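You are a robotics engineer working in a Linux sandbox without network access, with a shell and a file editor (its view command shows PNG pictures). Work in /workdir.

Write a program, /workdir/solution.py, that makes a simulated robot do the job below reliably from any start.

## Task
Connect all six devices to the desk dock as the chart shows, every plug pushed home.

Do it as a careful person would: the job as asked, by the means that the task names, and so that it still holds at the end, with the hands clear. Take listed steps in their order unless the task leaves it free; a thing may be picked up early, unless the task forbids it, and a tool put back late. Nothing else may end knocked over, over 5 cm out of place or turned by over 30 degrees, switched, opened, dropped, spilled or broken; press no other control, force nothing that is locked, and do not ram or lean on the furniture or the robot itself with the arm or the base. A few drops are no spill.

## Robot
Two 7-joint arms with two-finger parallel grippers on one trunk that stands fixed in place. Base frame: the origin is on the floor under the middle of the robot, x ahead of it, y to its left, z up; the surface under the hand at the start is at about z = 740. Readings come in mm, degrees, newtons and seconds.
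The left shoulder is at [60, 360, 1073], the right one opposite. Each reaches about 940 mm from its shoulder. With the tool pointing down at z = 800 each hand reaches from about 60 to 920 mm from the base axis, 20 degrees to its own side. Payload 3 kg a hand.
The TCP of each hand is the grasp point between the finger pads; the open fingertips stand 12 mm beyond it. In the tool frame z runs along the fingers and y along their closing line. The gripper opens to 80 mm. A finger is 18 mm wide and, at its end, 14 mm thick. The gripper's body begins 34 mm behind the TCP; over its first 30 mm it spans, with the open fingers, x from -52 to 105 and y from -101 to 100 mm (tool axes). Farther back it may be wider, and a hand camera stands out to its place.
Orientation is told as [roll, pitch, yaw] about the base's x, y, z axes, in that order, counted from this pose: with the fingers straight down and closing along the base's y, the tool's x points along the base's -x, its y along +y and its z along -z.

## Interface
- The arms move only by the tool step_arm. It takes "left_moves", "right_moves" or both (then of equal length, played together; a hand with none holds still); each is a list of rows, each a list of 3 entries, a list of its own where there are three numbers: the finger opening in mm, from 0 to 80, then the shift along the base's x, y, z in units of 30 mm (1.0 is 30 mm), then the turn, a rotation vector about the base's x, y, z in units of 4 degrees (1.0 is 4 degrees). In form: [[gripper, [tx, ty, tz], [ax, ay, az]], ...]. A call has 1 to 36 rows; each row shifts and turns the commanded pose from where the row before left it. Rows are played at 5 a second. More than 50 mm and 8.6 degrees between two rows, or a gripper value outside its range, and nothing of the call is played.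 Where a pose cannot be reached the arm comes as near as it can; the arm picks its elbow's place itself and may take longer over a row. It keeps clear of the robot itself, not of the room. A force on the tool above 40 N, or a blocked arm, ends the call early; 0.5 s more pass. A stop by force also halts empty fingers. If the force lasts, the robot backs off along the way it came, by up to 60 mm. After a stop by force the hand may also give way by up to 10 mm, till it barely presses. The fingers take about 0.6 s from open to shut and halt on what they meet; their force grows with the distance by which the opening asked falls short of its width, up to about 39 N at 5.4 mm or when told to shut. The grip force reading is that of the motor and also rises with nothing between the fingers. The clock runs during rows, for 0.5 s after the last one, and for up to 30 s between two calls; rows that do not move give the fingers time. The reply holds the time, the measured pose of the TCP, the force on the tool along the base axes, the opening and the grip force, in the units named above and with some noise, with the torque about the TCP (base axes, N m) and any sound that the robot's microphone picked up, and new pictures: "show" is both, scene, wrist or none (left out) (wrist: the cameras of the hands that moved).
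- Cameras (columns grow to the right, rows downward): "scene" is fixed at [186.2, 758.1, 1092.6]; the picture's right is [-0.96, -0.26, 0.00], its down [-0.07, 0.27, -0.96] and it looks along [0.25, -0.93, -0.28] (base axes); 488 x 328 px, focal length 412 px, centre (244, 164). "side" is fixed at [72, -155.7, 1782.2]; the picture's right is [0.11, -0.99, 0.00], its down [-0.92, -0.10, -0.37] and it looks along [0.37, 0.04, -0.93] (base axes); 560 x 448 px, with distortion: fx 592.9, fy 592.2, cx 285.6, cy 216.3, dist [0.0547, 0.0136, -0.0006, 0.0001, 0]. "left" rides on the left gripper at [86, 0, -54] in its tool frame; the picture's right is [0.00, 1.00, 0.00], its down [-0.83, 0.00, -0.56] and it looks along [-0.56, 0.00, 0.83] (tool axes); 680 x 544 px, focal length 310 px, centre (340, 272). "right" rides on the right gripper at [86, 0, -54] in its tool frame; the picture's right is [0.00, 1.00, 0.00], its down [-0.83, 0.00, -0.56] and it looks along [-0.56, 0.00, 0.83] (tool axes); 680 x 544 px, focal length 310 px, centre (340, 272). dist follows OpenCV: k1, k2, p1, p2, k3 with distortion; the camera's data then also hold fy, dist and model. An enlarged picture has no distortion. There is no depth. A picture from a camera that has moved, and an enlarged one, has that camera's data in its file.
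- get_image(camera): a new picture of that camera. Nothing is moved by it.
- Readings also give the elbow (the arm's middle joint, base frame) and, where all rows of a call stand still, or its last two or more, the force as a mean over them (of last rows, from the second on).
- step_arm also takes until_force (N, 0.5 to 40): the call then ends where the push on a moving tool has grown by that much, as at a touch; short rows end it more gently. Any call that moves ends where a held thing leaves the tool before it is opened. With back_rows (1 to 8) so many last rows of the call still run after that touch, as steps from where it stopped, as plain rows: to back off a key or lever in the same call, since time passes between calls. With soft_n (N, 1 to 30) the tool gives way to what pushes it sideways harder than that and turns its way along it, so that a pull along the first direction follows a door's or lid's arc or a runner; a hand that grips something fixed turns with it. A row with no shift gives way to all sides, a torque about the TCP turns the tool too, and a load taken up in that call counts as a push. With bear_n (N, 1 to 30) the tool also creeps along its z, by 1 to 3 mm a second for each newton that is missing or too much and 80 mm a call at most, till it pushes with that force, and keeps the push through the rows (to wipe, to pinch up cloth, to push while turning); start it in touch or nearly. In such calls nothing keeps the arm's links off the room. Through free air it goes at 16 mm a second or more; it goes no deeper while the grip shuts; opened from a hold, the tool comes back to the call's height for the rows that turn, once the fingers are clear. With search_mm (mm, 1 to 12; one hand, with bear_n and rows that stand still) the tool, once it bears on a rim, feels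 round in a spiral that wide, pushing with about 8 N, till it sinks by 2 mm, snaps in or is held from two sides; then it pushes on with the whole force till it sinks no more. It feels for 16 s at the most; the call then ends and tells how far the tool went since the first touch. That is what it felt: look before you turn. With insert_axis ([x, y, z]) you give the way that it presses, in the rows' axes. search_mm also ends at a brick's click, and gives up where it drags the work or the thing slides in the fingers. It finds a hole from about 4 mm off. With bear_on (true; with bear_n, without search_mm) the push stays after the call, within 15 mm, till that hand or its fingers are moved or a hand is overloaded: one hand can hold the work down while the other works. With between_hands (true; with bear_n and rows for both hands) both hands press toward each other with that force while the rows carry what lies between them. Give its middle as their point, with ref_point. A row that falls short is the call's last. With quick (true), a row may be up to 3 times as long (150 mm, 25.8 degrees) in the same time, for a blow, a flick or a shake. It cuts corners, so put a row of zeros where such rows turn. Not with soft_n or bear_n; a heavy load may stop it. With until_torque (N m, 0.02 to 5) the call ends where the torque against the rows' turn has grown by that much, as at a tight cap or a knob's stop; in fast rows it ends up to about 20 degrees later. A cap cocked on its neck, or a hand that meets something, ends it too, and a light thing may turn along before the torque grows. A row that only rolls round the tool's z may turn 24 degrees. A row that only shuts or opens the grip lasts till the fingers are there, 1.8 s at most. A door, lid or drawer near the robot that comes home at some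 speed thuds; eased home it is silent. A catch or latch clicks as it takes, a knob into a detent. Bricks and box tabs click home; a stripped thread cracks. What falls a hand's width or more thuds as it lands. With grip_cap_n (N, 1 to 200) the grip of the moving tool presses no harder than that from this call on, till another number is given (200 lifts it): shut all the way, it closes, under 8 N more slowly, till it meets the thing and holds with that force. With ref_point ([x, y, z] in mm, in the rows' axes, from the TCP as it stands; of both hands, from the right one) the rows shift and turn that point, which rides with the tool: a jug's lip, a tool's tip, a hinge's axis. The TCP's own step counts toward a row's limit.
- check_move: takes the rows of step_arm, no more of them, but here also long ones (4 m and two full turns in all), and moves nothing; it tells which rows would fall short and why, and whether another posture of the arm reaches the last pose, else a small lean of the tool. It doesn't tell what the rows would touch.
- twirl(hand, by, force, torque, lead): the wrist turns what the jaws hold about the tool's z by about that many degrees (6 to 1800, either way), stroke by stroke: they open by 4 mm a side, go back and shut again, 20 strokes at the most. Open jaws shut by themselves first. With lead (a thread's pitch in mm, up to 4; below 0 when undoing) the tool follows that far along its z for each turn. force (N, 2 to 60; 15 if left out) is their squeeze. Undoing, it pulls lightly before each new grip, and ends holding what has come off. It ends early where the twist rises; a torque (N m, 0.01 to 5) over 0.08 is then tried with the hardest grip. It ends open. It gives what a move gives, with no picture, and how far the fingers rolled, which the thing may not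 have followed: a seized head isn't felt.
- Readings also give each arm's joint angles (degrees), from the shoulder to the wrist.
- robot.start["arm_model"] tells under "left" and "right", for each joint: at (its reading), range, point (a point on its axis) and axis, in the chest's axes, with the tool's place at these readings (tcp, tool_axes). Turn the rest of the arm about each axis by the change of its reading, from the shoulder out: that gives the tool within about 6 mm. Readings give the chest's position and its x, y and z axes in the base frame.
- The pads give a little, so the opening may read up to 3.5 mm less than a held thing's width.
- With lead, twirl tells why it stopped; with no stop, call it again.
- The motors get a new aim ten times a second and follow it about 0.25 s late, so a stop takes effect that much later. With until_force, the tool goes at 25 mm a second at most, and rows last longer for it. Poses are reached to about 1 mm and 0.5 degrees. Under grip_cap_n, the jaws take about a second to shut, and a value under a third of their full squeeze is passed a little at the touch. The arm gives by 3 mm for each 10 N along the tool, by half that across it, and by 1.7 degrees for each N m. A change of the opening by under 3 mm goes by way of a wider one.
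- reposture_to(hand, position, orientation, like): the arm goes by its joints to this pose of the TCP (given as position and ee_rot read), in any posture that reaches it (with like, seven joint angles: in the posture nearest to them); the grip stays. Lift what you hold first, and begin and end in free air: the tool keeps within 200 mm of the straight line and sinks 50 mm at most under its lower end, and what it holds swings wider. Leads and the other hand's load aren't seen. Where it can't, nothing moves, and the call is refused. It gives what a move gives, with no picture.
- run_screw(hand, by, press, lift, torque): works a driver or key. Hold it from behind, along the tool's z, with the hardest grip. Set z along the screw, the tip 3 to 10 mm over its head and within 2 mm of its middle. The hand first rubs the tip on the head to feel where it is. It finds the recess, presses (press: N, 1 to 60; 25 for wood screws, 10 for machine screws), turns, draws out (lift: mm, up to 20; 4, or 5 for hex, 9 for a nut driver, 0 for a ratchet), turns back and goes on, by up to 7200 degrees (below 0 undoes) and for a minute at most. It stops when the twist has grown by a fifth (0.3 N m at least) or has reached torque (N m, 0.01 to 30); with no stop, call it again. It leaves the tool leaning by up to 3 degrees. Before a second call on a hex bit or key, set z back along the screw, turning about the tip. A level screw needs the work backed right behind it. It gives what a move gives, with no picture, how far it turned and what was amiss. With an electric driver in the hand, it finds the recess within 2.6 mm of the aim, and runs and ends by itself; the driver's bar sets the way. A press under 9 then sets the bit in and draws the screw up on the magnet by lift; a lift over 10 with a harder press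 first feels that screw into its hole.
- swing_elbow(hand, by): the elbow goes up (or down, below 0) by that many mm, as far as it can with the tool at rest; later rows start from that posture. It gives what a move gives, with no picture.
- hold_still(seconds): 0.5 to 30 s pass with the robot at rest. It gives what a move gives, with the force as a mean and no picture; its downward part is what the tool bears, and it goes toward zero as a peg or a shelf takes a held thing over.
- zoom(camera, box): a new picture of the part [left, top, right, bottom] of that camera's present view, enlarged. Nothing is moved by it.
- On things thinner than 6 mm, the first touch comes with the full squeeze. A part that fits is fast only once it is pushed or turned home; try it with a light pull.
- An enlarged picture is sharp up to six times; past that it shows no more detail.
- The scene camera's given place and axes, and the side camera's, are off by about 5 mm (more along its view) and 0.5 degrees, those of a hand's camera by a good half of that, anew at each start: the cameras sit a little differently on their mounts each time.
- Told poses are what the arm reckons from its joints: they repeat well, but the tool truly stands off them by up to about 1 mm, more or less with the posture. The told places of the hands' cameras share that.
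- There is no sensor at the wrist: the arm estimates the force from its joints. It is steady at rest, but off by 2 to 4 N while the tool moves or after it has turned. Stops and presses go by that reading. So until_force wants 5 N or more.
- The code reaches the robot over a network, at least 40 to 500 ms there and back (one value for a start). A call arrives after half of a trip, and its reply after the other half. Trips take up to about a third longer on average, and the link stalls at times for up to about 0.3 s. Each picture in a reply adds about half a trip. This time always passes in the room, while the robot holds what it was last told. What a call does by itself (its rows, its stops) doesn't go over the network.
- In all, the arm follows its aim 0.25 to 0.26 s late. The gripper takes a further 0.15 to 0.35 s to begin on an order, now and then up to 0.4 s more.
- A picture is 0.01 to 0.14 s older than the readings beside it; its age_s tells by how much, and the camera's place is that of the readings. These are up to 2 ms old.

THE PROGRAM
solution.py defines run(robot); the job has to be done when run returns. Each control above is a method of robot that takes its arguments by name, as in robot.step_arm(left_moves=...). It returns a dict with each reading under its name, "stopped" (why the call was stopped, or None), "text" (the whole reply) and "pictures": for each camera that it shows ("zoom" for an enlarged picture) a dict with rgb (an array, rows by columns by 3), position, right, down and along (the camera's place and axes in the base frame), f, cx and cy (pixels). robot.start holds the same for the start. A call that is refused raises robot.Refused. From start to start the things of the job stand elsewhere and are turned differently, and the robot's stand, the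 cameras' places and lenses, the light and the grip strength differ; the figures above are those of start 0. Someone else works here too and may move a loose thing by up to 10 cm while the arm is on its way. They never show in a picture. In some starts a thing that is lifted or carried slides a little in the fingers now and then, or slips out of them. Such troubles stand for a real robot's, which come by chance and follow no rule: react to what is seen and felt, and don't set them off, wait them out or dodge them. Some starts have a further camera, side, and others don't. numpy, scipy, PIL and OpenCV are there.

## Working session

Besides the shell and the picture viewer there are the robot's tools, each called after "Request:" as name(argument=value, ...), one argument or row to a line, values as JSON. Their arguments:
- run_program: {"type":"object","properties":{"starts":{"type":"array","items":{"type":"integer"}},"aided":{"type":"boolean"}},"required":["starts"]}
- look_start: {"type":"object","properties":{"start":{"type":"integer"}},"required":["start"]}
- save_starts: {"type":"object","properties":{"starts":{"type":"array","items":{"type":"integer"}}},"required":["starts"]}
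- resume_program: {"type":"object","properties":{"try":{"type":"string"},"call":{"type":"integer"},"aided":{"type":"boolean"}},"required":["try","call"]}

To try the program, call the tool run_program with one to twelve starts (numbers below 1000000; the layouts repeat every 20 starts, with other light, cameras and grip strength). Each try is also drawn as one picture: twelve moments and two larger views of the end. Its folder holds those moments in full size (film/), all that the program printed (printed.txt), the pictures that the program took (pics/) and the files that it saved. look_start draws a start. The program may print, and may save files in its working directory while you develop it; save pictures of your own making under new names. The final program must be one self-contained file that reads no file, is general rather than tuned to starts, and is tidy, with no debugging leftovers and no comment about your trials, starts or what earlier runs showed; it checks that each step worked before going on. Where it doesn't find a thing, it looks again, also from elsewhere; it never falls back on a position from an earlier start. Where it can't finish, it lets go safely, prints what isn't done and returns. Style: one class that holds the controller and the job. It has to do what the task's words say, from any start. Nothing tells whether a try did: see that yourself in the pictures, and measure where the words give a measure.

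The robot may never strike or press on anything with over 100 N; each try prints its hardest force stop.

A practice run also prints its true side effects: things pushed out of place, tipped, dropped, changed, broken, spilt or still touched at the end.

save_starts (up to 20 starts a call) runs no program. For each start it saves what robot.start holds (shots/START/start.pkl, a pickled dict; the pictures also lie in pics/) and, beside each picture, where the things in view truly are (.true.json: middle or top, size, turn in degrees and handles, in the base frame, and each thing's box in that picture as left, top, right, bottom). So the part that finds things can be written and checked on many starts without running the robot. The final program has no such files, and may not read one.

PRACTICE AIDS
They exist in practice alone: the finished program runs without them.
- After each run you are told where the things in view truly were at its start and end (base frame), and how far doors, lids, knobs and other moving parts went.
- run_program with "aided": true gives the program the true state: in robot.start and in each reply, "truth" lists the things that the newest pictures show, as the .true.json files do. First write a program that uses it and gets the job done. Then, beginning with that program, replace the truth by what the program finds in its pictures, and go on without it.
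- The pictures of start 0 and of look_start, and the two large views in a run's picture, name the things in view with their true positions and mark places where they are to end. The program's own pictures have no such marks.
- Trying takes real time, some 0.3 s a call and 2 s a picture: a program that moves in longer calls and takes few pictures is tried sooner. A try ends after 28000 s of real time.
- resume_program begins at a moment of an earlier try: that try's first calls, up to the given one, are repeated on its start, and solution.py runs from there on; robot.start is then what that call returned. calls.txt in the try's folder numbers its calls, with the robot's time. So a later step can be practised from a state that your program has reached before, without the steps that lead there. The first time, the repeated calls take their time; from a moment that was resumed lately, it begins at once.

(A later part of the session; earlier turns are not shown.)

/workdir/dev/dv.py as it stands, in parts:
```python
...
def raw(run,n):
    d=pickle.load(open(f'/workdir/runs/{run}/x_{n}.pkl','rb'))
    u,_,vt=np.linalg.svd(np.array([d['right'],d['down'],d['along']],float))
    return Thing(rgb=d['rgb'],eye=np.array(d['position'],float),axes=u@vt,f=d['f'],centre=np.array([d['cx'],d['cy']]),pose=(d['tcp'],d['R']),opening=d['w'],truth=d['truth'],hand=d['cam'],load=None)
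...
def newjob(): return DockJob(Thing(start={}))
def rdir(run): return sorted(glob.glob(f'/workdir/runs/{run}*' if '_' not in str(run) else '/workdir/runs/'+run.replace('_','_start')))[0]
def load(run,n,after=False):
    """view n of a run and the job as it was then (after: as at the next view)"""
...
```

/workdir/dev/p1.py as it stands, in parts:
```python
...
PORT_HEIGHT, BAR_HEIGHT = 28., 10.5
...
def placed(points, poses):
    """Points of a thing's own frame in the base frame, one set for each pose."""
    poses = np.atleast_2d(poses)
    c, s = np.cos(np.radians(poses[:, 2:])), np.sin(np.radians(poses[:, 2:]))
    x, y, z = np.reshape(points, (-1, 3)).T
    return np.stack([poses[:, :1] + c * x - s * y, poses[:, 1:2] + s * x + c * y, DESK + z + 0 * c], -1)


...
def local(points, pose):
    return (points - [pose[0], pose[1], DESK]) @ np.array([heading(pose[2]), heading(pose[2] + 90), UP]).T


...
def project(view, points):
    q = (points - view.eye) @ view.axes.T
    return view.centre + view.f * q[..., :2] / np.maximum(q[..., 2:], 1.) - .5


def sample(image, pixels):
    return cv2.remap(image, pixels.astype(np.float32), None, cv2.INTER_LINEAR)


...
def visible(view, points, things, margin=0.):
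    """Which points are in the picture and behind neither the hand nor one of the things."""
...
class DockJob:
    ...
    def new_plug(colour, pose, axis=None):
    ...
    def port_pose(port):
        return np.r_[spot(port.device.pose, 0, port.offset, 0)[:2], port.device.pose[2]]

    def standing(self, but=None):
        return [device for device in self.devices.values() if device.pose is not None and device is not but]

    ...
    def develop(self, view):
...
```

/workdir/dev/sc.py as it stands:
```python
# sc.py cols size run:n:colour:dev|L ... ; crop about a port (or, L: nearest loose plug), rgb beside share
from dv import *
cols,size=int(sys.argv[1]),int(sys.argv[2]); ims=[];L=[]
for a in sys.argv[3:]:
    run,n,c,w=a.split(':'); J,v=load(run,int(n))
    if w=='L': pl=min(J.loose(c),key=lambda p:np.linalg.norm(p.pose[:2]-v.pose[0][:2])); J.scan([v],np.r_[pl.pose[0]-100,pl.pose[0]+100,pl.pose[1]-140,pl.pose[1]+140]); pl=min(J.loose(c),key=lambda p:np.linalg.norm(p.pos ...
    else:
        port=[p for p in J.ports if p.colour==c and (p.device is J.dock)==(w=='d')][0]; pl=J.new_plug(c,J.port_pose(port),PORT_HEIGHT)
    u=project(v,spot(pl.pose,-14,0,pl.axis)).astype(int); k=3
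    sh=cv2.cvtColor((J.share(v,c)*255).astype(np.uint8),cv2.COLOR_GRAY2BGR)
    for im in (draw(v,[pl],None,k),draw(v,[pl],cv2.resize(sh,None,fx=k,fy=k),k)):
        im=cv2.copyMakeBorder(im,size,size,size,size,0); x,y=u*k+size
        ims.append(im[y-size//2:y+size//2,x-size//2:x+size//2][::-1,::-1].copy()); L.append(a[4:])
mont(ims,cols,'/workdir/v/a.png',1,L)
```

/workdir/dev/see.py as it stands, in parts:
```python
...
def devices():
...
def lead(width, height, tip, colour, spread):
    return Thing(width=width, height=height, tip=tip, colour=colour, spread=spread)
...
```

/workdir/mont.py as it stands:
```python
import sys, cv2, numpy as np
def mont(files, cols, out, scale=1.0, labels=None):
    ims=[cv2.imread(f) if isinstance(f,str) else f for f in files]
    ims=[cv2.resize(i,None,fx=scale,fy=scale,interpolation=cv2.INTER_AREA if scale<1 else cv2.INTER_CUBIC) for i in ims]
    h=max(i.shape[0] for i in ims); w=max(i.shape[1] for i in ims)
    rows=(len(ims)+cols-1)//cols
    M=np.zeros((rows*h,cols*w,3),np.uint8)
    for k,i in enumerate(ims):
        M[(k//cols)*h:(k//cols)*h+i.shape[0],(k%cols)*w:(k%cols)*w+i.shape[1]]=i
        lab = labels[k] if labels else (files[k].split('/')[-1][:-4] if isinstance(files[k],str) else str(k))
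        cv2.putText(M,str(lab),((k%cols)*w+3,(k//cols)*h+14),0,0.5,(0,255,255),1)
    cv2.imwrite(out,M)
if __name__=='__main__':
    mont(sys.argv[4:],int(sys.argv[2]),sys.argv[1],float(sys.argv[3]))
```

```bash
cd /workdir; sed -n 104,156p runs/017_start40/log.txt | cut -c1-230; echo; sed -n 82,96p runs/017_start41/log.txt | cut -c1-230
```

```text
    #55 t138.0 r n0 p[429.5, -259.6, 1020.0] r[0.0, 0.1, 0.1] F[0.4, -0.3, 0.3] w80.0 el[-29, -170, 1323] q[-46, -46, 57, 150, 42, 67, -18]  
travel right [[456.0, -399.0, 869.0]] lean 6 lack -18.0 ends [30. 30.]
    #56 t140.2 r n6 p[456.4, -398.9, 870.1] r[-0.1, -5.9, -0.4] F[-1.4, -0.2, 0.2] w80.0 el[135, -288, 1383] q[-84, -13, 86, 158, 37, 21, -32]  
VIEW 17 #57 cpu 34
confirm microphone [ 534.8 -398.6   -3.5] -> [ 534.8 -398.6   -2.9] 0.73
push plans microphone 567.3 [[0.0, 0.0], [559.0, 32.0], [567.0, 43.0]]
travel right [[505.0, -399.0, 785.0]] lean 43 lack -1.5 ends [30.  11.8]
    #58 t144.0 r n7 p[505.0, -398.7, 784.1] r[-0.4, -43.1, 0.3] F[-0.8, -0.1, 0.3] w26.0 el[236, -222, 1311] q[-126, -32, 130, 147, 160, 34, -140]  
    #59 t147.5 r n19 p[533.7, -399.6, 784.1] r[0.2, -42.9, 0.2] F[0.4, -0.3, 0.0] w26.0 el[248, -220, 1300] q[-128, -35, 132, 142, 157, 32, -136] stopped in row 12 (right hand): the force on the tool changed by as much as was aske
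pushed microphone short 19.0 [0.4, -0.3, 0.0] True
    #60 t149.0 r n3 p[509.0, -398.8, 784.3] r[0.2, -42.9, 0.2] F[1.9, -0.6, -0.8] w26.0 el[237, -217, 1308] q[-125, -33, 130, 146, 158, 34, -138]  
travel right [[469.0, -399.0, 869.0]] lean 6 lack -5.2 ends [17.2 30. ]
    #61 t151.8 r n7 p[468.9, -399.5, 869.7] r[-0.2, -6.1, 0.0] F[0.9, 0.4, -1.7] w79.8 el[142, -326, 1387] q[-89, -6, 88, 158, 22, 18, -21]  
VIEW 18 #62 cpu 35
confirm microphone [ 548.3 -398.6    0. ] -> [ 551.7 -401.2    0.3] 0.74
push plans microphone 567.3 [[0.0, 0.0], [561.0, 32.0], [567.0, 43.0]]
travel right [[523.0, -401.0, 785.0]] lean 43 lack -0.6 ends [30.  10.6]
    #63 t155.7 r n7 p[522.9, -400.9, 784.7] r[0.0, -43.0, 0.3] F[0.4, 0.3, -1.2] w25.8 el[244, -224, 1306] q[-128, -34, 132, 144, 158, 33, -138]  
    #64 t157.8 r n13 p[535.5, -401.1, 784.7] r[0.1, -42.9, 0.3] F[-1.5, -1.1, 0.6] w25.8 el[249, -221, 1301] q[-129, -35, 132, 141, 157, 32, -136] stopped in row 6 (right hand): the force on the tool passed its limit at 40 N (the 
pushed microphone short 17.2 [-1.5, -1.1, 0.6] True
    #65 t159.4 r n3 p[510.8, -401.4, 785.1] r[0.1, -43.0, 0.2] F[-0.8, -0.2, 1.1] w25.8 el[239, -223, 1310] q[-126, -33, 131, 146, 158, 34, -139]  
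travel right [[471.0, -401.0, 869.0]] lean 6 lack -4.0 ends [16. 30.]
    #66 t162.2 r n7 p[470.8, -401.1, 869.5] r[-0.2, -6.0, 0.1] F[0.5, -0.1, 0.6] w80.0 el[145, -312, 1385] q[-93, -9, 93, 157, 28, 19, -26]  
VIEW 19 #67 cpu 35
confirm microphone [ 550.1 -401.2    0. ] -> [ 551.3 -401.6    1.4] 0.74
push plans microphone 567.3 [[0.0, 0.0], [561.0, 32.0], [567.0, 43.0]]
travel right [[522.0, -402.0, 785.0]] lean 43 lack -1.5 ends [30.  10.1]
    #68 t165.8 r n7 p[522.2, -402.0, 784.6] r[-0.2, -42.8, 0.1] F[-0.1, -0.1, 0.3] w26.0 el[242, -214, 1302] q[-126, -35, 130, 144, 157, 33, -136]  
    #69 t169.4 r n13 p[552.7, -402.9, 784.2] r[0.3, -42.9, -0.1] F[-12.6, 0.1, 0.4] w25.8 el[255, -213, 1290] q[-129, -38, 132, 138, 154, 32, -132]  
pushed microphone short 0.0 [-12.6, 0.1, 0.4] False
    #70 t170.9 r n3 p[533.4, -401.7, 784.0] r[0.6, -43.3, -0.3] F[1.0, -0.8, 1.2] w26.0 el[247, -213, 1297] q[-127, -36, 131, 142, 156, 34, -134]  
travel right [[508.0, -402.0, 784.0], [463.0, -402.0, 869.0], [488.0, -402.0, 869.0]] lean 6 lack -1.0 ends [ 8.6 30. ]
    #71 t175.0 r n11 p[487.6, -401.8, 869.3] r[-0.2, -5.7, 0.2] F[-0.9, 0.2, 2.2] w79.6 el[156, -329, 1384] q[-112, -7, 110, 154, 20, 19, -20]  
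VIEW 20 #72 cpu 35
confirm microphone [ 567.3 -401.6    0. ] -> [ 568.9 -401.    -0.3] 0.74
travel right [[480.0, -402.0, 1000.0]] lean 0 lack -18.0 ends [30. 30.]
    #73 t177.9 r n4 p[480.6, -402.2, 1000.4] r[-0.1, -0.2, -0.2] F[0.2, -0.4, 0.8] w79.6 el[45, -492, 1371] q[-128, 29, 123, 146, -30, 54, 17]  
    #74 t182.0 r n0 p[429.9, -259.7, 1020.0] r[0.0, -0.1, 0.1] F[0.6, 0.1, 0.1] w79.6 el[-30, -170, 1323] q[-45, -46, 57, 150, 42, 66, -18]  
travel right [[468.0, -500.0, 893.0]] lean 6 lack -18.0 ends [30. 30.]
    #75 t184.8 r n8 p[467.3, -500.9, 892.9] r[0.0, -5.8, -0.1] F[-0.7, -0.5, 0.6] w79.6 el[140, -348, 1389] q[-91, -6, 74, 154, 20, 24, -34]  
VIEW 21 #76 cpu 36
confirm projector [ 546.6 -500.4    0.4] -> [ 544.2 -500.8    0.2] 0.83
push plans projector 547.3 [[0.0, 0.0], [547.0, 14.0], [547.0, 32.0], [547.0, 43.0]]
travel right [[519.0, -501.0, 785.0]] lean 14 lack -1.5 ends [30. 10.]
    #77 t187.9 r n4 p[518.7, -501.2, 784.8] r[0.2, -13.8, 0.2] F[-0.1, -0.2, 1.3] w31.7 el[216, -513, 1316] q[-53, 28, 24, 140, -63, 4, 29]  
    #78 t190.7 r n9 p[536.1, -500.7, 783.4] r[-0.1, -13.5, 0.1] F[-14.2, -0.4, 0.2] w31.7 el[223, -516, 1309] q[-53, 30, 25, 138, -61, 6, 28]  
pushed projector short -0.4 [-14.2, -0.4, 0.2] False
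    #79 t192.3 r n3 p[516.3, -500.5, 785.4] r[0.0, -14.2, -0.2] F[1.2, -0.2, -0.4] w31.7 el[218, -508, 1318] q[-51, 28, 22, 141, -64, 2, 31]  
travel right [[480.0, -500.0, 1000.0]] lean 0 lack -1.8 ends [13.8 30. ]
    #80 t194.8 r n6 p[480.1, -500.2, 999.3] r[-0.3, -0.1, -0.1] F[-1.1, -0.1, -0.3] w31.7 el[113, -255, 1378] q[-79, -25, 60, 143, 27, 53, -38]  
    #81 t196.9 r n0 p[430.0, -259.9, 1020.5] r[-0.3, -0.1, 0.0] F[0.1, -0.4, -0.6] w31.7 el[-30, -162, 1317] q[-47, -48, 58, 149, 43, 68, -19]  
travel right [[469.0, -501.0, 893.0]] lean 6 lack -18.0 ends [30. 30.]
    #82 t199.5 r n8 p[468.4, -500.9, 892.3] r[0.4, -5.9, 0.0] F[-0.1, -0.5, 0.5] w80.0 el[142, -345, 1389] q[-95, -7, 78, 153, 22, 24, -36]  

    #42 t88.4 r n0 p[429.9, -260.4, 1019.9] r[0.1, 0.0, 0.0] F[1.7, -1.3, 0.7] w79.9 el[-29, -169, 1323] q[-46, -46, 57, 150, 42, 67, -18]  
travel right [[450.0, -454.0, 893.0]] lean 6 lack -18.0 ends [30. 30.]
    #43 t90.5 r n7 p[449.9, -452.9, 893.1] r[0.0, -5.7, 0.2] F[-0.3, 1.4, 0.7] w79.9 el[123, -290, 1386] q[-77, -15, 70, 158, 35, 26, -39]  
VIEW 14 #44 cpu 30
confirm projector [ 528.8 -453.6    3.9] -> [ 525.8 -454.6    3.7] 0.79
push plans projector 546.8 [[0.0, 0.0], [547.0, 14.0], [547.0, 32.0], [547.0, 43.0]]
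travel right [[498.0, -455.0, 785.0]] lean 14 lack -1.5 ends [30.  10.9]
    #45 t93.3 r n4 p[498.3, -454.4, 785.2] r[0.0, -14.3, -0.4] F[-0.9, -0.8, 1.1] w31.7 el[230, -475, 1327] q[-39, 24, 13, 144, -76, -1, 49]  
    #46 t96.9 r n15 p[535.7, -454.8, 784.4] r[0.0, -13.8, 0.0] F[-10.9, -0.1, 1.3] w31.7 el[236, -489, 1316] q[-44, 28, 21, 139, -65, 4, 38]  
pushed projector short -0.5 [-10.9, -0.1, 1.3] False
    #47 t98.2 r n3 p[515.3, -455.3, 785.6] r[-0.2, -14.0, 0.1] F[1.1, 0.3, 1.0] w31.7 el[232, -481, 1323] q[-42, 26, 17, 142, -69, 1, 42]  
travel right [[480.0, -455.0, 1000.0]] lean 0 lack -2.3 ends [14.3 30. ]
    #48 t100.5 r n6 p[479.3, -454.8, 999.4] r[0.2, 0.1, 0.1] F[1.4, 0.3, -1.4] w31.7 el[92, -243, 1376] q[-70, -26, 57, 145, 28, 54, -34]  
    #49 t102.2 r n0 p[430.1, -259.5, 1020.3] r[-0.1, -0.1, -0.1] F[4.2, -0.4, -0.6] w31.7 el[-30, -169, 1322] q[-46, -47, 58, 150, 42, 67, -18]  
travel right [[468.0, -455.0, 893.0]] lean 6 lack -18.0 ends [30. 30.]
```

```bash
cd /workdir; cat dev/kin.py; cat dev/k4.py; python - <<'E'
import pickle
s=pickle.load(open('/workdir/shots/20/start.pkl','rb'))
for j in s['arm_model']['right']['joints'] if 'joints' in s['arm_model']['right'] else [s['arm_model']['right']]: print(j)
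E
```

```text
import numpy as np, pickle
from scipy.spatial.transform import Rotation as Rot
from scipy.optimize import least_squares
R0=np.diag([-1.,1,-1])
def rpy(r,p,y): return Rot.from_euler('xyz',[r,p,y],degrees=True).as_matrix()@R0
st=pickle.load(open('/workdir/shots/0/start.pkl','rb'))
def fk(h,q,full=False):
    m=st['arm_model'][h]; R=np.eye(3); t=np.zeros(3); pts=[]
    for a,p,d in zip(m['axis'],m['point'],np.array(q)-m['at']):
        p=np.array(p); pts.append(R@p+t+[0,0,1073]); Ri=Rot.from_rotvec(np.array(a)/np.linalg.norm(a)*d,degrees=True).as_matrix()
        t=t+R@(p-Ri@p); R=R@Ri
    out=R@m['tcp']+t+[0,0,1073], R@np.array(m['tool_axes']).T
    return out+(pts,) if full else out
def ik(h,P,R,q0,w=0.01):
    rg=np.array(st['arm_model'][h]['range'])
    def f(q):
        p,r=fk(h,q); return np.r_[p-P,Rot.from_matrix(r@R.T).as_rotvec(degrees=True)*3,(q-q0)*w]
    s=least_squares(f,np.clip(q0,rg[:,0]+1,rg[:,1]-1),bounds=(rg[:,0],rg[:,1]))
    return s.x,np.linalg.norm(s.fun[:6])
if __name__=='__main__':
    np.set_printoptions(suppress=True,precision=0)
    print(fk('left',[-83.7,-54.3,122.7,157.3,149.5,34.3,-88.5])[0])
    for x in (360,400,450,500,550,650):
        for y in (400,300,150,0,-100):
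            o=[]
            for th in (-15,-30):
                q,e=ik('left',np.array([x,y,756.]),rpy(0,th,0),np.array([(360-y)/10,25,0,150,0,-20,0.]))
                o.append(f'{q} e{e:.0f}')
            print(x,y,*o)
from kin import *
import re,sys,glob
np.set_printoptions(suppress=True,precision=0,linewidth=200)
p,R,pts=fk('left',[164,26,-116,173,42,-14,7],True); print(p,[ (q-p)@R for q in pts]); print(np.array(pts))
rng=np.random.default_rng(0)
for lean,z in ((32,756),(32,800),(43,785),(14,756),(32,860)):
  for y in (430,360,280,200):
    o=[]
    for x in (330,360,390,420,450):
        R=rpy(0,-lean,0); P=np.array([x,y,z*1.]); best=[]
        for q0 in ([90,45,-120,155,-150,30,100],[-90,45,60,155,150,30,-100],[0,0,0,150,0,-10,0],[90,50,-60,155,150,30,-100]):
            q,e=ik('left',P,R,np.array(q0,float)); best.append('%d'%q[3] if e<1.5 else '-')
        o.append(f'{x}:{np.linalg.norm(P-230*R[:,2]-[60,360,1073]):.0f} '+','.join(best))
    print(lean,z,y,*o,sep=' | ')Traceback (most recent call last):
  File "<stdin>", line 2, in <module>
FileNotFoundError: [Errno 2] No such file or directory: '/workdir/shots/20/start.pkl'
```

```bash
cd /workdir; for r in runs/017*; do echo == $r; grep -E "^(inspect|VIEW)" $r/log.txt | grep -B1 inspect | grep -v '^--' | awk '/^VIEW/{v=$2;next}{printf "%s:%s/%s %s %s %s %s | ", v,$2,substr($3,1,4),$4,$5,$6,$7}'; echo; done; grep -h INSERT runs/017*/log.txt | cut -c1-110 | head -50
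```

```text
== runs/017_start40
48:white/proj -0.4 -0.3 0 0.59 | 49:red/micr -0.4 -1.4 -4 0.32 | 51:red/micr 0.0 1.8 3 0.31 | 52:green/spea 0.2 0.4 0 0.73 | 53:green/dock -0.4 0.6 -1 0.51 | 54:red/dock -0.4 1.9 0 0.27 | 56:red/dock -0.0 1.7 -1 0.28 | 57:white/dock -0.2 1.5 0 0.66 | 58:yellow/dock 0.0 -0.3 0 0.59 | 59:blue/dock 0.4 -0.3 -1 0.61 | 60:black/dock 0.3 0.3 0 0.36 | 61:blue/driv 0.5 0.0 0 0.71 | 62:yellow/rout -0.4 -0.3 -1 0.72 | 80:white/proj 0.4 0.0 0 0.44 | 81:green/spea 0.0 -0.4 -2 0.73 | 82:green/dock -0.5 1.0 0 0.55 | 83:white/dock -0.5 1.6 1 0.64 | 84:yellow/dock 0.9 0.1 1 0.6 | 85:blue/dock 0.2 0.0 0 0.64 | 86:black/dock 0.5 0.3 0 0.38 | 87:blue/driv 0.5 0.4 0 0.7 | 88:yellow/rout -0.2 -0.6 0 0.72 | 
== runs/017_start41
42:white/proj -0.9 0.3 0 0.57 | 43:red/micr -1.0 1.2 1 0.33 | 45:red/micr -1.2 -1.5 -4 0.31 | 46:green/spea 2.8 0.8 0 0.74 | 47:green/dock 0.0 -0.6 0 0.54 | 48:red/dock -1.7 -1.8 -2 0.34 | 50:red/dock -0.9 -0.6 0 0.36 | 51:white/dock -1.4 -0.0 1 0.63 | 52:yellow/dock -0.2 0.4 0 0.71 | 53:blue/dock -0.2 0.4 0 0.65 | 54:black/dock -0.2 0.6 0 0.36 | 55:blue/driv -1.9 0.4 0 0.73 | 56:yellow/rout -0.7 0.3 0 0.71 | 82:white/proj -0.4 0.5 0 0.53 | 83:green/spea 3.0 0.5 -1 0.72 | 84:green/dock -0.2 -0.4 0 0.58 | 85:red/dock -1.2 -1.0 -1 0.35 | 87:red/dock -1.0 -0.3 0 0.35 | 88:white/dock -0.9 -0.5 0 0.61 | 89:yellow/dock 0.0 0.0 0 0.7 | 90:blue/dock -0.4 0.3 0 0.64 | 91:black/dock 0.5 0.1 -1 0.36 | 92:blue/driv -1.6 0.7 0 0.73 | 93:yellow/rout -0.5 0.4 0 0.69 | 
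== runs/017_start43
42:white/proj 1.2 0.3 0 0.57 | 43:red/micr -0.9 0.9 -1 0.32 | 45:red/micr -3.9 -1.5 -4 0.29 | 46:green/spea -1.4 -0.0 0 0.74 | 47:green/dock -0.5 -0.9 -3 0.47 | 48:red/dock -4.0 -0.5 -2 0.32 | 50:red/dock -2.8 1.2 2 0.3 | 51:white/dock -0.5 0.6 0 0.67 | 52:yellow/dock -0.5 -0.3 0 0.63 | 53:blue/dock -0.7 -0.0 0 0.63 | 54:black/dock -1.4 -0.0 0 0.36 | 55:blue/driv 0.2 0.8 2 0.67 | 56:yellow/rout 2.6 1.1 0 0.7 | 79:white/proj 0.9 -8.4 1 0.59 | 81:green/spea -15.6 -1.3 -9 0.22 | 83:green/spea -16.5 -2.7 -12 0.23 | 84:green/dock -1.1 -0.4 -2 0.47 | 85:white/dock -1.0 0.4 -1 0.6 | 86:yellow/dock -0.9 -0.0 0 0.63 | 87:blue/dock -0.5 0.5 0 0.63 | 88:black/dock -2.1 -0.4 0 0.33 | 90:black/dock -1.2 0.9 2 0.27 | 91:blue/driv 0.0 0.0 0 0.73 | 92:yellow/rout 2.6 0.8 0 0.71 | 111:white/proj -0.4 0.9 0 0.61 | 112:green/dock 0.2 -0.9 -4 0.49 | 113:white/dock -0.5 0.8 0 0.62 | 114:yellow/dock -0.9 -0.0 0 0.63 | 115:blue/dock -0.4 0.3 0 0.62 | 116:blue/driv 0.2 0.1 0 0.7 | 117:yellow/rout 2.3 1.1 0 0.69 | 
== runs/017_start45
51:yellow/rout -1.2 -0.0 0 0.68 | 52:blue/driv 0.2 0.8 1 0.67 | 53:black/dock -0.4 0.1 -1 0.3 | 55:black/dock 0.2 -0.3 -1 0.29 | 56:blue/dock 0.2 0.5 0 0.58 | 57:yellow/dock -0.5 0.5 0 0.57 | 58:white/dock 1.9 0.4 -1 0.65 | 59:red/dock 0.9 0.8 8 0.49 | 60:green/dock 2.1 -0.3 -1 0.53 | 61:green/spea 2.1 0.6 0 0.71 | 62:red/micr 2.5 0.8 0 0.3 | 64:red/micr -3.5 -1.8 -4 0.36 | 65:white/proj 0.5 0.1 0 0.6 | 77:yellow/rout -0.7 -0.0 0 0.7 | 78:blue/driv 0.2 0.3 0 0.66 | 79:blue/dock 0.2 0.8 0 0.58 | 80:yellow/dock 0.0 0.3 0 0.54 | 81:white/dock 1.9 0.8 0 0.68 | 82:red/dock 0.9 0.5 8 0.51 | 83:green/dock 1.9 -0.3 -1 0.58 | 84:green/spea 2.1 0.4 0 0.71 | 85:red/micr 1.2 -1.6 -6 0.35 | 87:red/micr 1.0 0.9 -1 0.33 | 88:white/proj 0.9 0.0 0 0.58 | 100:white/proj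 0.7 -0.1 0 0.59 | 101:green/spea 1.8 0.2 0 0.7 | 102:green/dock 0.5 0.6 1 0.52 | 103:red/dock 1.6 0.8 8 0.46 | 104:white/dock 1.9 0.4 -1 0.68 | 105:yellow/dock -0.4 0.5 0 0.53 | 106:blue/dock -0.2 0.5 0 0.59 | 107:blue/driv 0.5 0.0 0 0.69 | 108:yellow/rout -0.4 -0.0 0 0.7 | 
INSERT red dock snap True short [-0.2  0.   0. ] [-17.5, -2.9, 2.0] False snap
INSERT green dock snap False short [4. 0. 0.] [2.5, 0.5, -3.6] True None
INSERT green dock snap True short [0.5 0.  0.6] [-4.1, -1.8, 0.7] True snap
INSERT white dock snap True short [-0.3 -0.4  1. ] [-16.5, -1.2, -0.6] False snap
INSERT blue dock snap True short [-0.7  0.6  0.4] [-20.0, 6.5, 0.6] False snap
INSERT black dock snap True short [ 0.7 -0.2  1.8] [-19.5, 3.2, 0.2] False snap
INSERT yellow dock snap True short [ 0.2  0.4 -0.2] [-20.2, 4.5, 5.3] False snap
INSERT blue drive snap True short [-1.6 -0.1  0.4] [-15.6, 0.4, -2.1] False snap
INSERT yellow router snap True short [-0.3  0.   0. ] [-20.8, -2.3, 0.9] False snap
INSERT red microphone snap True short [-1.   0.4 -0.2] [-13.7, 2.1, 0.2] False snap
INSERT white projector snap False short [-3.   0.4  0.2] [-10.6, 1.6, 0.5] False None
INSERT white projector snap True short [-7.3  0.3  0.1] [-5.4, 3.2, 3.5] True snap
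INSERT green speaker snap True short [-1.1  0.   0.1] [-16.7, 1.1, -0.4] False snap
INSERT red dock snap True short [ 0.3 -0.5  0.1] [-19.0, -1.0, 1.8] False snap
INSERT green dock snap True short [ 0.3 -0.4  0.1] [-22.8, -1.3, 1.7] False snap
INSERT white dock snap True short [-0.1 -0.1 -0.6] [-14.3, -2.2, 7.1] False snap
INSERT blue dock snap True short [-0.1  0.2  0.3] [-17.9, 2.1, 0.1] False snap
INSERT black dock snap True short [ 0.8 -0.1  0.3] [-2.9, -0.8, -0.5] True snap
INSERT yellow dock snap True short [0.8 0.1 0.4] [-19.8, 1.4, 4.4] False snap
INSERT blue drive snap True short [ 1.  -0.  -0.2] [-1.8, 0.8, 0.1] True snap
INSERT yellow router snap True short [-0.2  0.1  0. ] [-19.1, 0.6, -0.4] False snap
INSERT green speaker snap True short [-3.1 -0.2  0. ] [-9.4, -2.5, 0.4] False snap
INSERT white projector snap True short [ 0.3  0.  -0.4] [-19.7, 3.9, 1.7] False snap
INSERT red microphone snap True short [-1.3  0.2  0. ] [-12.3, 1.3, -2.3] False snap
INSERT green dock snap True short [-0.  -0.5 -0.1] [-16.4, -0.5, 4.0] False snap
INSERT red dock snap True short [-1.6 -0.4 -0.2] [-16.0, -0.9, 3.6] False snap
INSERT white dock snap True short [-0.4 -0.4  0.3] [-19.3, -3.0, 5.5] False snap
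INSERT black dock snap True short [-0.1 -0.2  0.3] [-16.6, 3.5, 1.8] False snap
INSERT blue dock snap True short [-0.1  0.3  0. ] [-19.1, 6.0, 2.0] False snap
INSERT yellow dock snap True short [ 0.9 -0.   0.3] [-2.7, 0.5, -0.9] True snap
INSERT blue drive snap True short [-0.2  0.3 -0.2] [-20.9, 1.5, 1.7] False snap
INSERT yellow router snap False short [-2.7 -0.9  0. ] [-9.7, 2.4, 1.4] False None
INSERT yellow router snap True short [-4.3 -0.8 -0.4] [-6.0, 1.5, -0.1] True snap
INSERT white projector snap True short [-2.6  0.1  0.2] [-13.1, 2.4, 3.0] False snap
INSERT green speaker snap True short [ 1.2 -0.4 -0.2] [-3.6, 1.1, 0.5] True snap
INSERT red microphone snap True short [ 0.6 -0.1 -0.3] [-17.4, 2.5, 1.5] False snap
INSERT green dock snap True short [-2.4 -0.5  0.1] [-10.8, -0.7, 4.0] False snap
INSERT black dock snap True short [-0.   0.5 -0.2] [-17.5, 0.4, 2.6] False snap
INSERT yellow dock snap True short [1.2 0.6 0. ] [-1.7, -0.8, -0.3] True snap
INSERT blue dock snap True short [ 0.5  0.7 -0.7] [-18.9, 2.3, 4.0] False snap
INSERT white dock snap True short [-2.7 -0.7  0. ] [-10.4, 0.4, 1.5] False snap
INSERT red dock snap False short [-0.6 -0.2  0. ] [-20.0, -2.6, 3.9] False None
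INSERT red dock snap True short [-7.6 -0.1  1.6] [-32.9, -2.0, 2.8] False snap
INSERT red microphone snap False short [-2.7 -0.6  0.1] [-8.5, 1.6, -3.6] False None
INSERT red microphone snap True short [-13.1  -0.6  -0.3] [-31.1, 2.1, 3.1] False snap
INSERT green speaker snap True short [-2.2 -0.2  0.3] [-14.6, -2.6, -1.6] False snap
INSERT white projector snap True short [-0.9  0.1  0. ] [-16.5, 3.5, 1.0] False snap
INSERT yellow router snap True short [-0.7  0.1  0.2] [-16.6, -2.6, -1.9] False snap
INSERT blue drive snap True short [-1.2 -0.1 -0.1] [-14.1, 0.7, 1.2] False snap
INSERT red microphone snap False short [ 3.   0.4 -0.2] [-2.5, 0.6, -0.9] True None
```

```bash
cd /workdir; ls runs | tr '\n' ' '; echo; for f in t5 t6 t7 t8 t9; do echo "--- $f"; cat dev/$f.py; done | cut -c1-260; nproc
```

```text
002_start1 003_start1 004_start1 005_start1 006_start1 007_start20 007_start21 007_start22 007_start23 007_start24 007_start25 007_start26 007_start27 007_start28 007_start29 008_start30 008_start31 008_start32 008_start33 008_start34 008_start35 008_start36 008_start37 008_start38 008_start39 009_start1 010_start1 011_start1 012_start35 013_start1 014_start21 015_start21 015_start24 016_start35 017_start40 017_start41 017_start43 017_start45 s20 s21 s22 s23 s24 s25 s26 s27 s28 s29 s30 s31 s32 s33 s34 s35 s36 s37 s38 s39 
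--- t5
from dv import *
from scipy.optimize import minimize
for s,rail in((20,644.5),(34,690),(26,642)):
    P=pickle.load(open(f'/workdir/runs/s{s}/dev.pkl','rb')); d=P['dock']
    vs=[V(f's{s}',n) for n in('topl','topr','ovl','ovr')]
    U,W=np.meshgrid(np.arange(300,-300,-1.),np.arange(380,-20,-1.))
    def pl(x): a=np.radians(x[1]); return np.stack([rail+x[0]+W*np.sin(a),d[1]+U,740+W*np.cos(a)],-1)
    def sc(x):
        ims=[(sample(v.tone,project(v,pl(x)))[...,0],sample(v.clear,project(v,pl(x)))>.99) for v in vs]; t=0
        for (a,m),(b,n) in itertools.combinations(ims,2):
            k=m&n&(abs(U)<170)&(W>90)&(W<260)
            if k.sum()>2000: t+=np.corrcoef(a[k],b[k])[0,1]
        return -t
    b=min(((sc([a,b]),a,b) for a in range(0,50,6) for b in range(15,45,4)))
    x=minimize(sc,b[1:],method='Nelder-Mead').x; print(s,x,sc(x))
    if s==20:
        ims=[gam(sample(v.rgb,project(v,pl(x))))[:,:,::-1] for v in vs[:2]]
        X,Y=np.meshgrid(np.arange(200,-440,-1.),np.arange(800,-750,-1.),indexing='ij')
        t=[gam(sample(v.rgb,project(v,np.stack([X+rail,Y+d[1],0*X+740],-1))))[:,:,::-1] for v in vs]
        top=np.where((Y>0)[...,None],np.where((X>-170)[...,None],t[0],t[2]),np.where((X>-170)[...,None],t[1],t[3])).copy()
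        for k in range(0,1550,100): cv2.putText(top,str(800-k),(k,12),0,.4,(0,255,255)); cv2.line(top,(k,0),(k,640),(0,255,255),1) if k in(300,600,1000,1300) else 0
        for k in range(0,640,100): cv2.putText(top,str(200-k),(0,k+10),0,.4,(0,255,255)); cv2.line(top,(0,k),(30,k),(0,255,255),1)
        a=np.zeros((400,1550,3),np.uint8); a[:,:600]=ims[0]; a[:,620:1220]=ims[1]
        cv2.imwrite('/workdir/v/a.png',np.vstack([a,top]))
# mic head
for s in (22,30,36,33):
    P=pickle.load(open(f'/workdir/runs/s{s}/dev.pkl','rb')); D=devices(); t=D['mic']; vs=[V(f's{s}',n) for n in('topr','ovr','zar')]
    R=[]
    for w in (36,38,40,42,44,46,48):
        t.boxes=[block(36-w/2,36+w/2,w,100,190,w/2-.1)]; R.append(round(float(contour_fit(vs,t,P['mic'],[],(1.,))[1]),2))
    print(R)
--- t6
from dv import *
C={}
for s in range(20,40):
    for n in('ovl','ovr','topl','topr'):
        v=V(f's{s}',n)
        for t in v.truth:
            if t['name'].endswith('plug'):
                p=np.array(t['centre'])+[0,0,4]; u=project(v,p[None,None])
                if sample(v.clear,u)[0,0]>.99: C.setdefault(t['name'],[]).append(sample(v.tone,u)[0,0])
print(t)
for k,c in C.items(): print(k,len(c),np.median(c,0),np.percentile(c,3,0),np.percentile(c,97,0))
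# mic head height
for s in (22,30,36,33,24):
    P=pickle.load(open(f'/workdir/runs/s{s}/dev.pkl','rb')); R=[]
    zs=np.arange(135,185,2.)
    for z in zs:
        c=placed([[36,0,z]],P['mic'])[0,0]; q=0
        for n in('topr','ovr'):
            v=V(f's{s}',n); w=c-v.eye; w/=np.linalg.norm(w); a=np.cross(w,UP); a/=np.linalg.norm(a); b=np.cross(a,w)
            N=np.array([a*np.cos(t)+b*np.sin(t) for t in np.linspace(.5,2.6,20)])[None]
            q+=np.sqrt(np.linalg.norm((sample(v.tone,project(v,c+20.5*N))-sample(v.tone,project(v,c+22.5*N)))*[1,2,2],axis=-1)).mean()
        R.append(q)
    print(s,zs[np.argmax(R)]+21.5,max(R))
--- t7
from dv import *
E={}
for s in map(int,sys.argv[1:]):
    t=time.time(); run=f's{s}'; J=newjob(); vs=[J.develop(raw(run,n)) for n in('topl','ovl','topr','ovr')]; o=[]
    for k,d in J.devices.items():
        ok=J.find_device(vs,d); o.append(f'{d.match:.2f},{d.quality:.2f}' if d.match<.4 or d.quality<.48 else '')
        if k=='dock': J.rail=d.pose[0]+92; J.middle=d.pose[1]
    t1=time.time(); T={}
    for v in vs:
        for u in v.truth:
            if u['name'].endswith('plug'): T[tuple(u['centre'])]=u
    A=[]
    for c in LEADS:
        n=1 if c=='black' else 2
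        F=J.find_plugs(vs,c,(J.rail-390,J.rail,J.middle-590,J.middle+540))
        o.append(c[:3]+' '+' '.join(f'{f.quality:.2f}' for f in F[n-1:n+1]))
        for f in F[:n]:
            A.append(f)
            mid=f.pose[:2]+heading(f.pose[2])[:2]*(f.lead.tip-BODY-9)/2
            u=min([u for u in T.values() if u['name'].startswith(c)],key=lambda u:np.linalg.norm(u['centre'][:2]-mid))
            e=np.r_[(mid-u['centre'][:2]),f.pose[2]-u['yaw']-90]
            if np.abs(e[:2]).max()<30: E.setdefault(c,[]).append(np.r_[e,f.quality])
            elif c!='white': o.append('MISS')
    print(s,*o,round(t1-t,1),round(time.time()-t1,1),sep='|')
    pickle.dump(({k:d.pose for k,d in J.devices.items()},[(f.colour,f.pose) for f in A]),open(f'/workdir/runs/s{s}/all.pkl','wb'))
for k,e in E.items(): print(k,len(e),np.mean(e,0),np.std(e,0),np.abs(e).max(0),np.min(e,0)[3])
--- t8
from dv import *
import cProfile,pstats
for s in sys.argv[1:]:
    J=newjob(); D,P=pickle.load(open(f'/workdir/runs/s{s}/all.pkl','rb'))
    for k in D: J.devices[k].pose=D[k].copy()
    J.rail,J.middle=D['dock'][0]+90,D['dock'][1]
    for d in J.devices.values(): d.pose[0]=J.rail-d.depth; d.pose[2]=0
    for c,p,*_ in P:
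        if abs(p[2])>120: p=np.r_[p[0]+30,p[1],0]
        J.plugs.append(J.new_plug(c,p))
    J.state={'left_elbow':[0,360,0],'right_elbow':[0,-100,0]}; o=[]
    while ports:=[p for p in J.ports if not p.filled]:
        p=min(ports,key=J.drawback); o.append(f'{p.colour[:3]}{J.drawback(p)-150*(p.device is not J.dock):.0f}')
        pl=J.plug_for(p); g=J.plan_grip(pl,p); o[-1]+=f'/{g.lean}{"x"*bool(g.crossed)}' if g else '/NONE'
        J.plugs=[q for q in J.plugs if q is not pl]; p.filled=True
        J.state={'left_elbow':[0,100 if p.side>0 else 360,0],'right_elbow':[0,-100 if p.side<0 else -360,0]}
    print(s,*o)
--- t9
from dv import *
for s,c in ((20,'white'),(23,'black'),(27,'black'),(31,'yellow'),(35,'white')):
    J=newjob(); D,P=pickle.load(open(f'/workdir/runs/s{s}/all.pkl','rb'))
    for k in D: J.devices[k].pose=D[k].copy()
    J.rail,J.middle=D['dock'][0]+90,D['dock'][1]
    for d in J.devices.values(): d.pose[0]=J.rail-d.depth; d.pose[2]=0
    for cc,p,*_ in P: J.plugs.append(J.new_plug(cc,p))
    port=[p for p in J.ports if p.colour==c and p.device is J.dock][0]; pl=J.plug_for(port)
    g=Thing(lean=14,ahead=-20,above=15.4-pl.lead.height/2); gr=holding(g,pl.pose,pl.axis)
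    print(s,c,pl.pose,[(t.colour if hasattr(t,'colour') else t.name,t.pose.round(),r.round(1)) for t in J.plugs+J.standing() if t is not pl and (r:=J.clearance([gr],pl.lead.width+5,placed(t.skin,t.pose)[0])[0])<6])
    print('   ',J.plan_grip(pl,None))
2
```

```bash
cd /workdir; for c in black blue yellow white red green; do echo -n "$c: "; cat runs/017*/log.txt | grep "^sighted $c" | awk '{printf "%s ", $NF}'; echo; done; cd dev; python sc.py 6 260 017_40:49:red:x 017_40:54:red:d 017_40:60:black:d 017_45:53:black:d 017_43:47:green:d 017_40:80:white:x 017_43:48:red:d 017_45:59:red:d 017_41:43:red:x
```

```text
black: 0.63 0.7 0.67 0.32 0.34 0.36 0.36 0.67 0.35 0.35 0.35 0.35 0.35 0.35 0.35 0.35 
blue: 0.86 0.88 0.87 0.88 0.87 0.88 0.87 0.88 
yellow: 0.7 0.71 0.73 0.65 0.7 0.68 0.72 0.79 
white: 0.69 0.55 0.72 0.59 0.73 0.69 0.61 0.59 0.52 
red: 0.65 0.72 0.34 0.34 0.34 0.34 0.34 0.34 0.36 0.37 0.31 0.31 0.37 0.37 0.37 0.37 0.33 0.33 0.71 0.73 0.41 0.41 0.41 0.4 0.41 0.41 0.42 0.4 0.42 0.41 0.4 0.31 0.31 0.7 0.75 0.38 0.38 0.38 0.38 0.38 0.33 0.35 0.31 0.31 0.39 0.32 0.32 0.39 0.32 0.38 0.38 0.35 0.49 0.68 0.7 0.38 0.32 0.32 0.37 0.42 0.34 0.38 0.36 0.4 
green: 0.79 0.74 0.79 0.79 0.73 0.79 0.82 0.38 0.3 0.52 0.39 0.39 0.39 0.39 0.39 0.39 0.39 0.39 0.79 0.66 
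```

View /workdir/v/a.png

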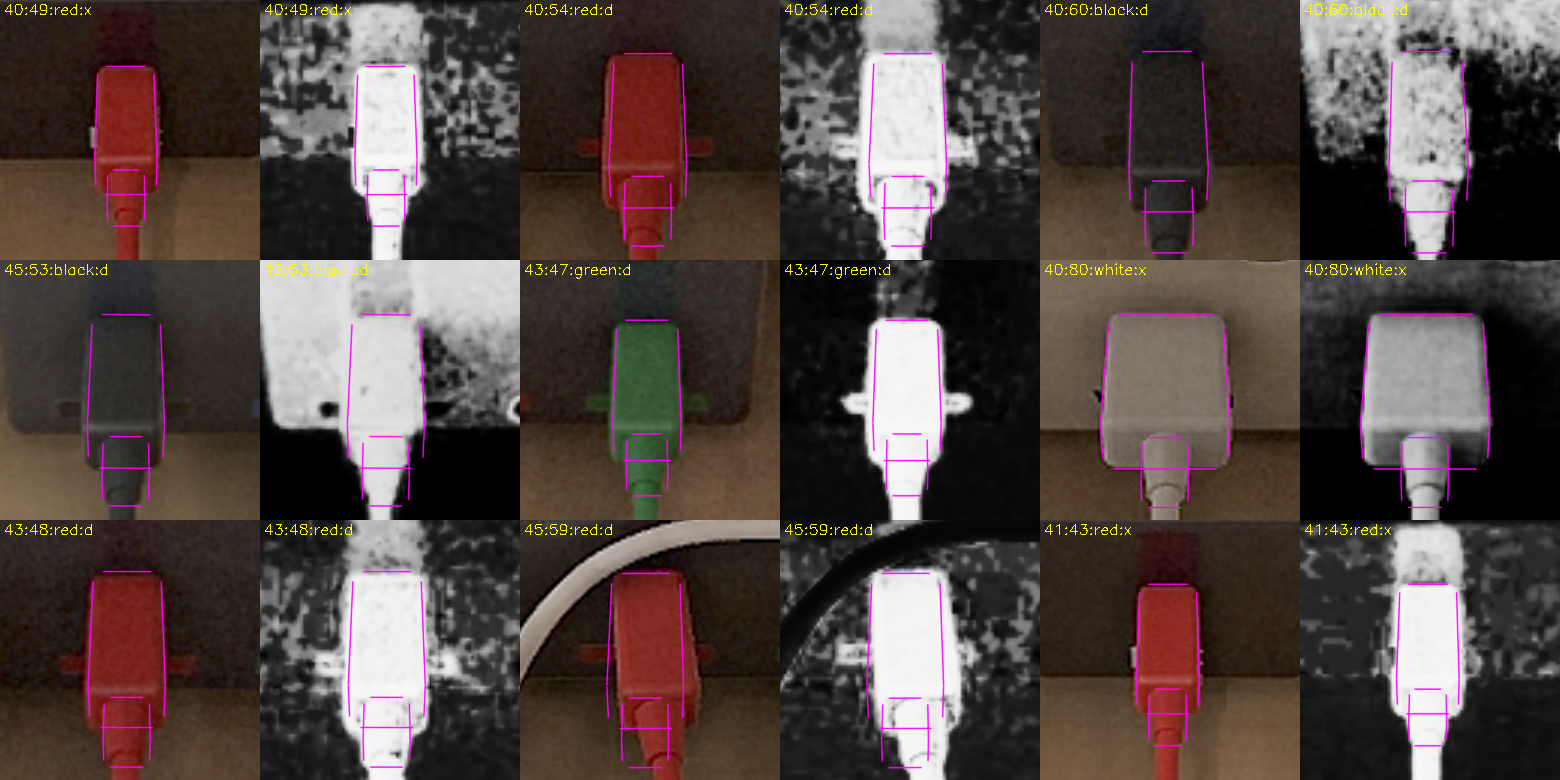

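```bash
cd /workdir/dev; cat > tn2.py <<'E'
from dv import *
import re,collections
T=collections.defaultdict(list)
for run in ('017_40','017_41','017_43','017_45'):
    last=None
    for l in open(rdir(run)+'/log.txt'):
        if l.startswith('VIEW'): last=int(l.split()[1])
        if l.startswith('TROUBLE') and 'plug' in l: break
        m=re.match(r'sighted (\w+) .* -> \[(.*)\] (.*)',l); k=re.match(r'inspect (\w+) (\w+)',l)
        if (m and float(m[3])>.5) or k:
            J,v=load(run,last)
            if m: c=m[1]; pl=J.new_plug(c,[float(x) for x in m[2].split()])
            else:
                c=k[1]; port=[p for p in J.ports if p.colour==c and (p.device is J.dock)==(k[2]=='dock')][0]; pl=J.new_plug(c,J.port_pose(port),PORT_HEIGHT)
            h=pl.lead.height/2; w=pl.lead.width/2
            S=lambda pts: sample(v.tones,project(v,placed(pts,pl.pose)))[0]
            T[c,'body'].append(S([(-x,y,pl.axis+h) for x in range(4,25,3) for y in (-3,0,3)]+[(-28,y*(w-2),pl.axis+z) for y in (-1,1) for z in (-1,0,1,2)]))
            if k: T['face',k[2]].append(S([(0,s*(w+y),z) for s in (-1,1) for y in (4,7,10) for z in (16,22,28,34,40)]))
            else: T['desk',''].append(S([(-x,s*(w+y),0) for s in (-1,1) for y in (3,6,9) for x in (0,10,20)]))
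for s in range(20,40):
    J=newjob(); D,P=pickle.load(open(f'/workdir/runs/s{s}/all.pkl','rb'))
    for k in D: J.devices[k].pose=D[k]
    for n in('topl','ovl','topr','ovr'):
        v=J.develop(raw(f's{s}',n))
        for c,p,*_ in P:
            pl=J.new_plug(c,p); pts=placed([(-x,y,2*pl.axis) for x in range(6,23,4) for y in (-2,2)],pl.pose)
            if visible(v,pts,J.standing(),3).all(): T[c,'far'].append(sample(v.tones,project(v,pts))[0])
        for d in J.standing():
            pts=placed([(0,y*d.width,z) for y in (-.35,-.25,.25,.35) for z in (18,25,32,40)],d.pose)
            if visible(v,pts,J.standing(d),3).all() and local(v.eye,d.pose)[0]<-40: T['farface',d.name].append(sample(v.tones,project(v,pts))[0])
T={k:np.vstack(a) for k,a in T.items()}
pickle.dump(T,open('tn2.pkl','wb'))
for k in sorted(T): a=T[k]; print(k,len(a),np.median(a,0),'5%',np.percentile(a,5,0),'95%',np.percentile(a,95,0))
E
python tn2.py
```

```text
('black', 'body') 261 [-2.01  0.06  0.08] 5% [-2.44 -0.   -0.01] 95% [-1.67  0.18  0.21]
('black', 'far') 540 [-1.51  0.06  0.04] 5% [-1.83  0.01 -0.01] 95% [-0.82  0.16  0.13]
('blue', 'body') 464 [-1.37 -0.53 -0.6 ] 5% [-1.68 -0.73 -0.66] 95% [-1.16 -0.38 -0.51]
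('blue', 'far') 1080 [-0.88 -0.47 -0.56] 5% [-1.13 -0.56 -0.6 ] 95% [-0.55 -0.21 -0.4 ]
('desk', '') 828 [-1.21  0.27  0.41] 5% [-1.72  0.05  0.3 ] 95% [-0.73  0.33  0.59]
('face', 'dock') 840 [-2.1   0.2   0.17] 5% [-2.62  0.1   0.04] 95% [-1.72  0.37  0.4 ]
('face', 'drive') 120 [-2.22  0.27  0.27] 5% [-2.58  0.2   0.16] 95% [-1.97  0.36  0.43]
('face', 'microphone') 240 [-2.2   0.31  0.34] 5% [-2.52  0.23  0.19] 95% [-1.97  0.41  0.51]
('face', 'projector') 120 [-0.48  0.11  0.18] 5% [-0.89  0.09  0.16] 95% [-0.32  0.14  0.25]
('face', 'router') 120 [-0.35  0.07  0.09] 5% [-0.68  0.05  0.07] 95% [-0.08  0.09  0.11]
('face', 'speaker') 120 [-0.79  0.31  0.12] 5% [-1.17  0.29  0.09] 95% [-0.54  0.35  0.18]
('farface', 'dock') 544 [-1.44  0.17  0.13] 5% [-1.83  0.09  0.03] 95% [-0.97  0.25  0.28]
('farface', 'drive') 480 [-1.84  0.27  0.32] 5% [-2.24  0.21  0.21] 95% [-1.03  0.32  0.41]
('farface', 'microphone') 464 [-2.01  0.28  0.31] 5% [-2.29  0.2   0.19] 95% [-1.27  0.34  0.42]
('farface', 'power bank') 480 [-0.69  0.06  0.03] 5% [-0.93  0.04  0.  ] 95% [-0.53  0.13  0.11]
('farface', 'projector') 352 [-0.38  0.11  0.19] 5% [-0.72  0.09  0.16] 95% [-0.23  0.14  0.22]
('farface', 'router') 320 [-0.23  0.07  0.08] 5% [-0.5   0.06  0.06] 95% [-0.05  0.11  0.12]
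('farface', 'speaker') 512 [-0.58  0.31  0.12] 5% [-0.8   0.29  0.08] 95% [-0.37  0.33  0.16]
('green', 'body') 493 [-1.42 -0.64  0.72] 5% [-1.81 -0.77  0.64] 95% [-1.19 -0.47  0.88]
('green', 'far') 920 [-1.12 -0.59  0.64] 5% [-1.37 -0.66  0.45] 95% [-0.88 -0.45  0.7 ]
('red', 'body') 667 [-1.59  1.52  0.22] 5% [-1.99  1.29  0.13] 95% [-1.35  1.72  0.37]
('red', 'far') 1050 [-1.21  1.27  0.15] 5% [-1.49  0.89  0.04] 95% [-0.86  1.43  0.24]
('white', 'body') 493 [-0.33  0.05  0.07] 5% [-0.66  0.03  0.04] 95% [-0.13  0.08  0.1 ]
('white', 'far') 1140 [-0.1   0.04  0.05] 5% [-0.32  0.03  0.03] 95% [0.11 0.06 0.08]
('yellow', 'body') 464 [-0.95  0.23  1.51] 5% [-1.48  0.19  1.26] 95% [-0.56  0.28  2.16]
('yellow', 'far') 1130 [-0.56  0.2   1.42] 5% [-0.86  0.18  0.88] 95% [-0.28  0.23  1.65]
```

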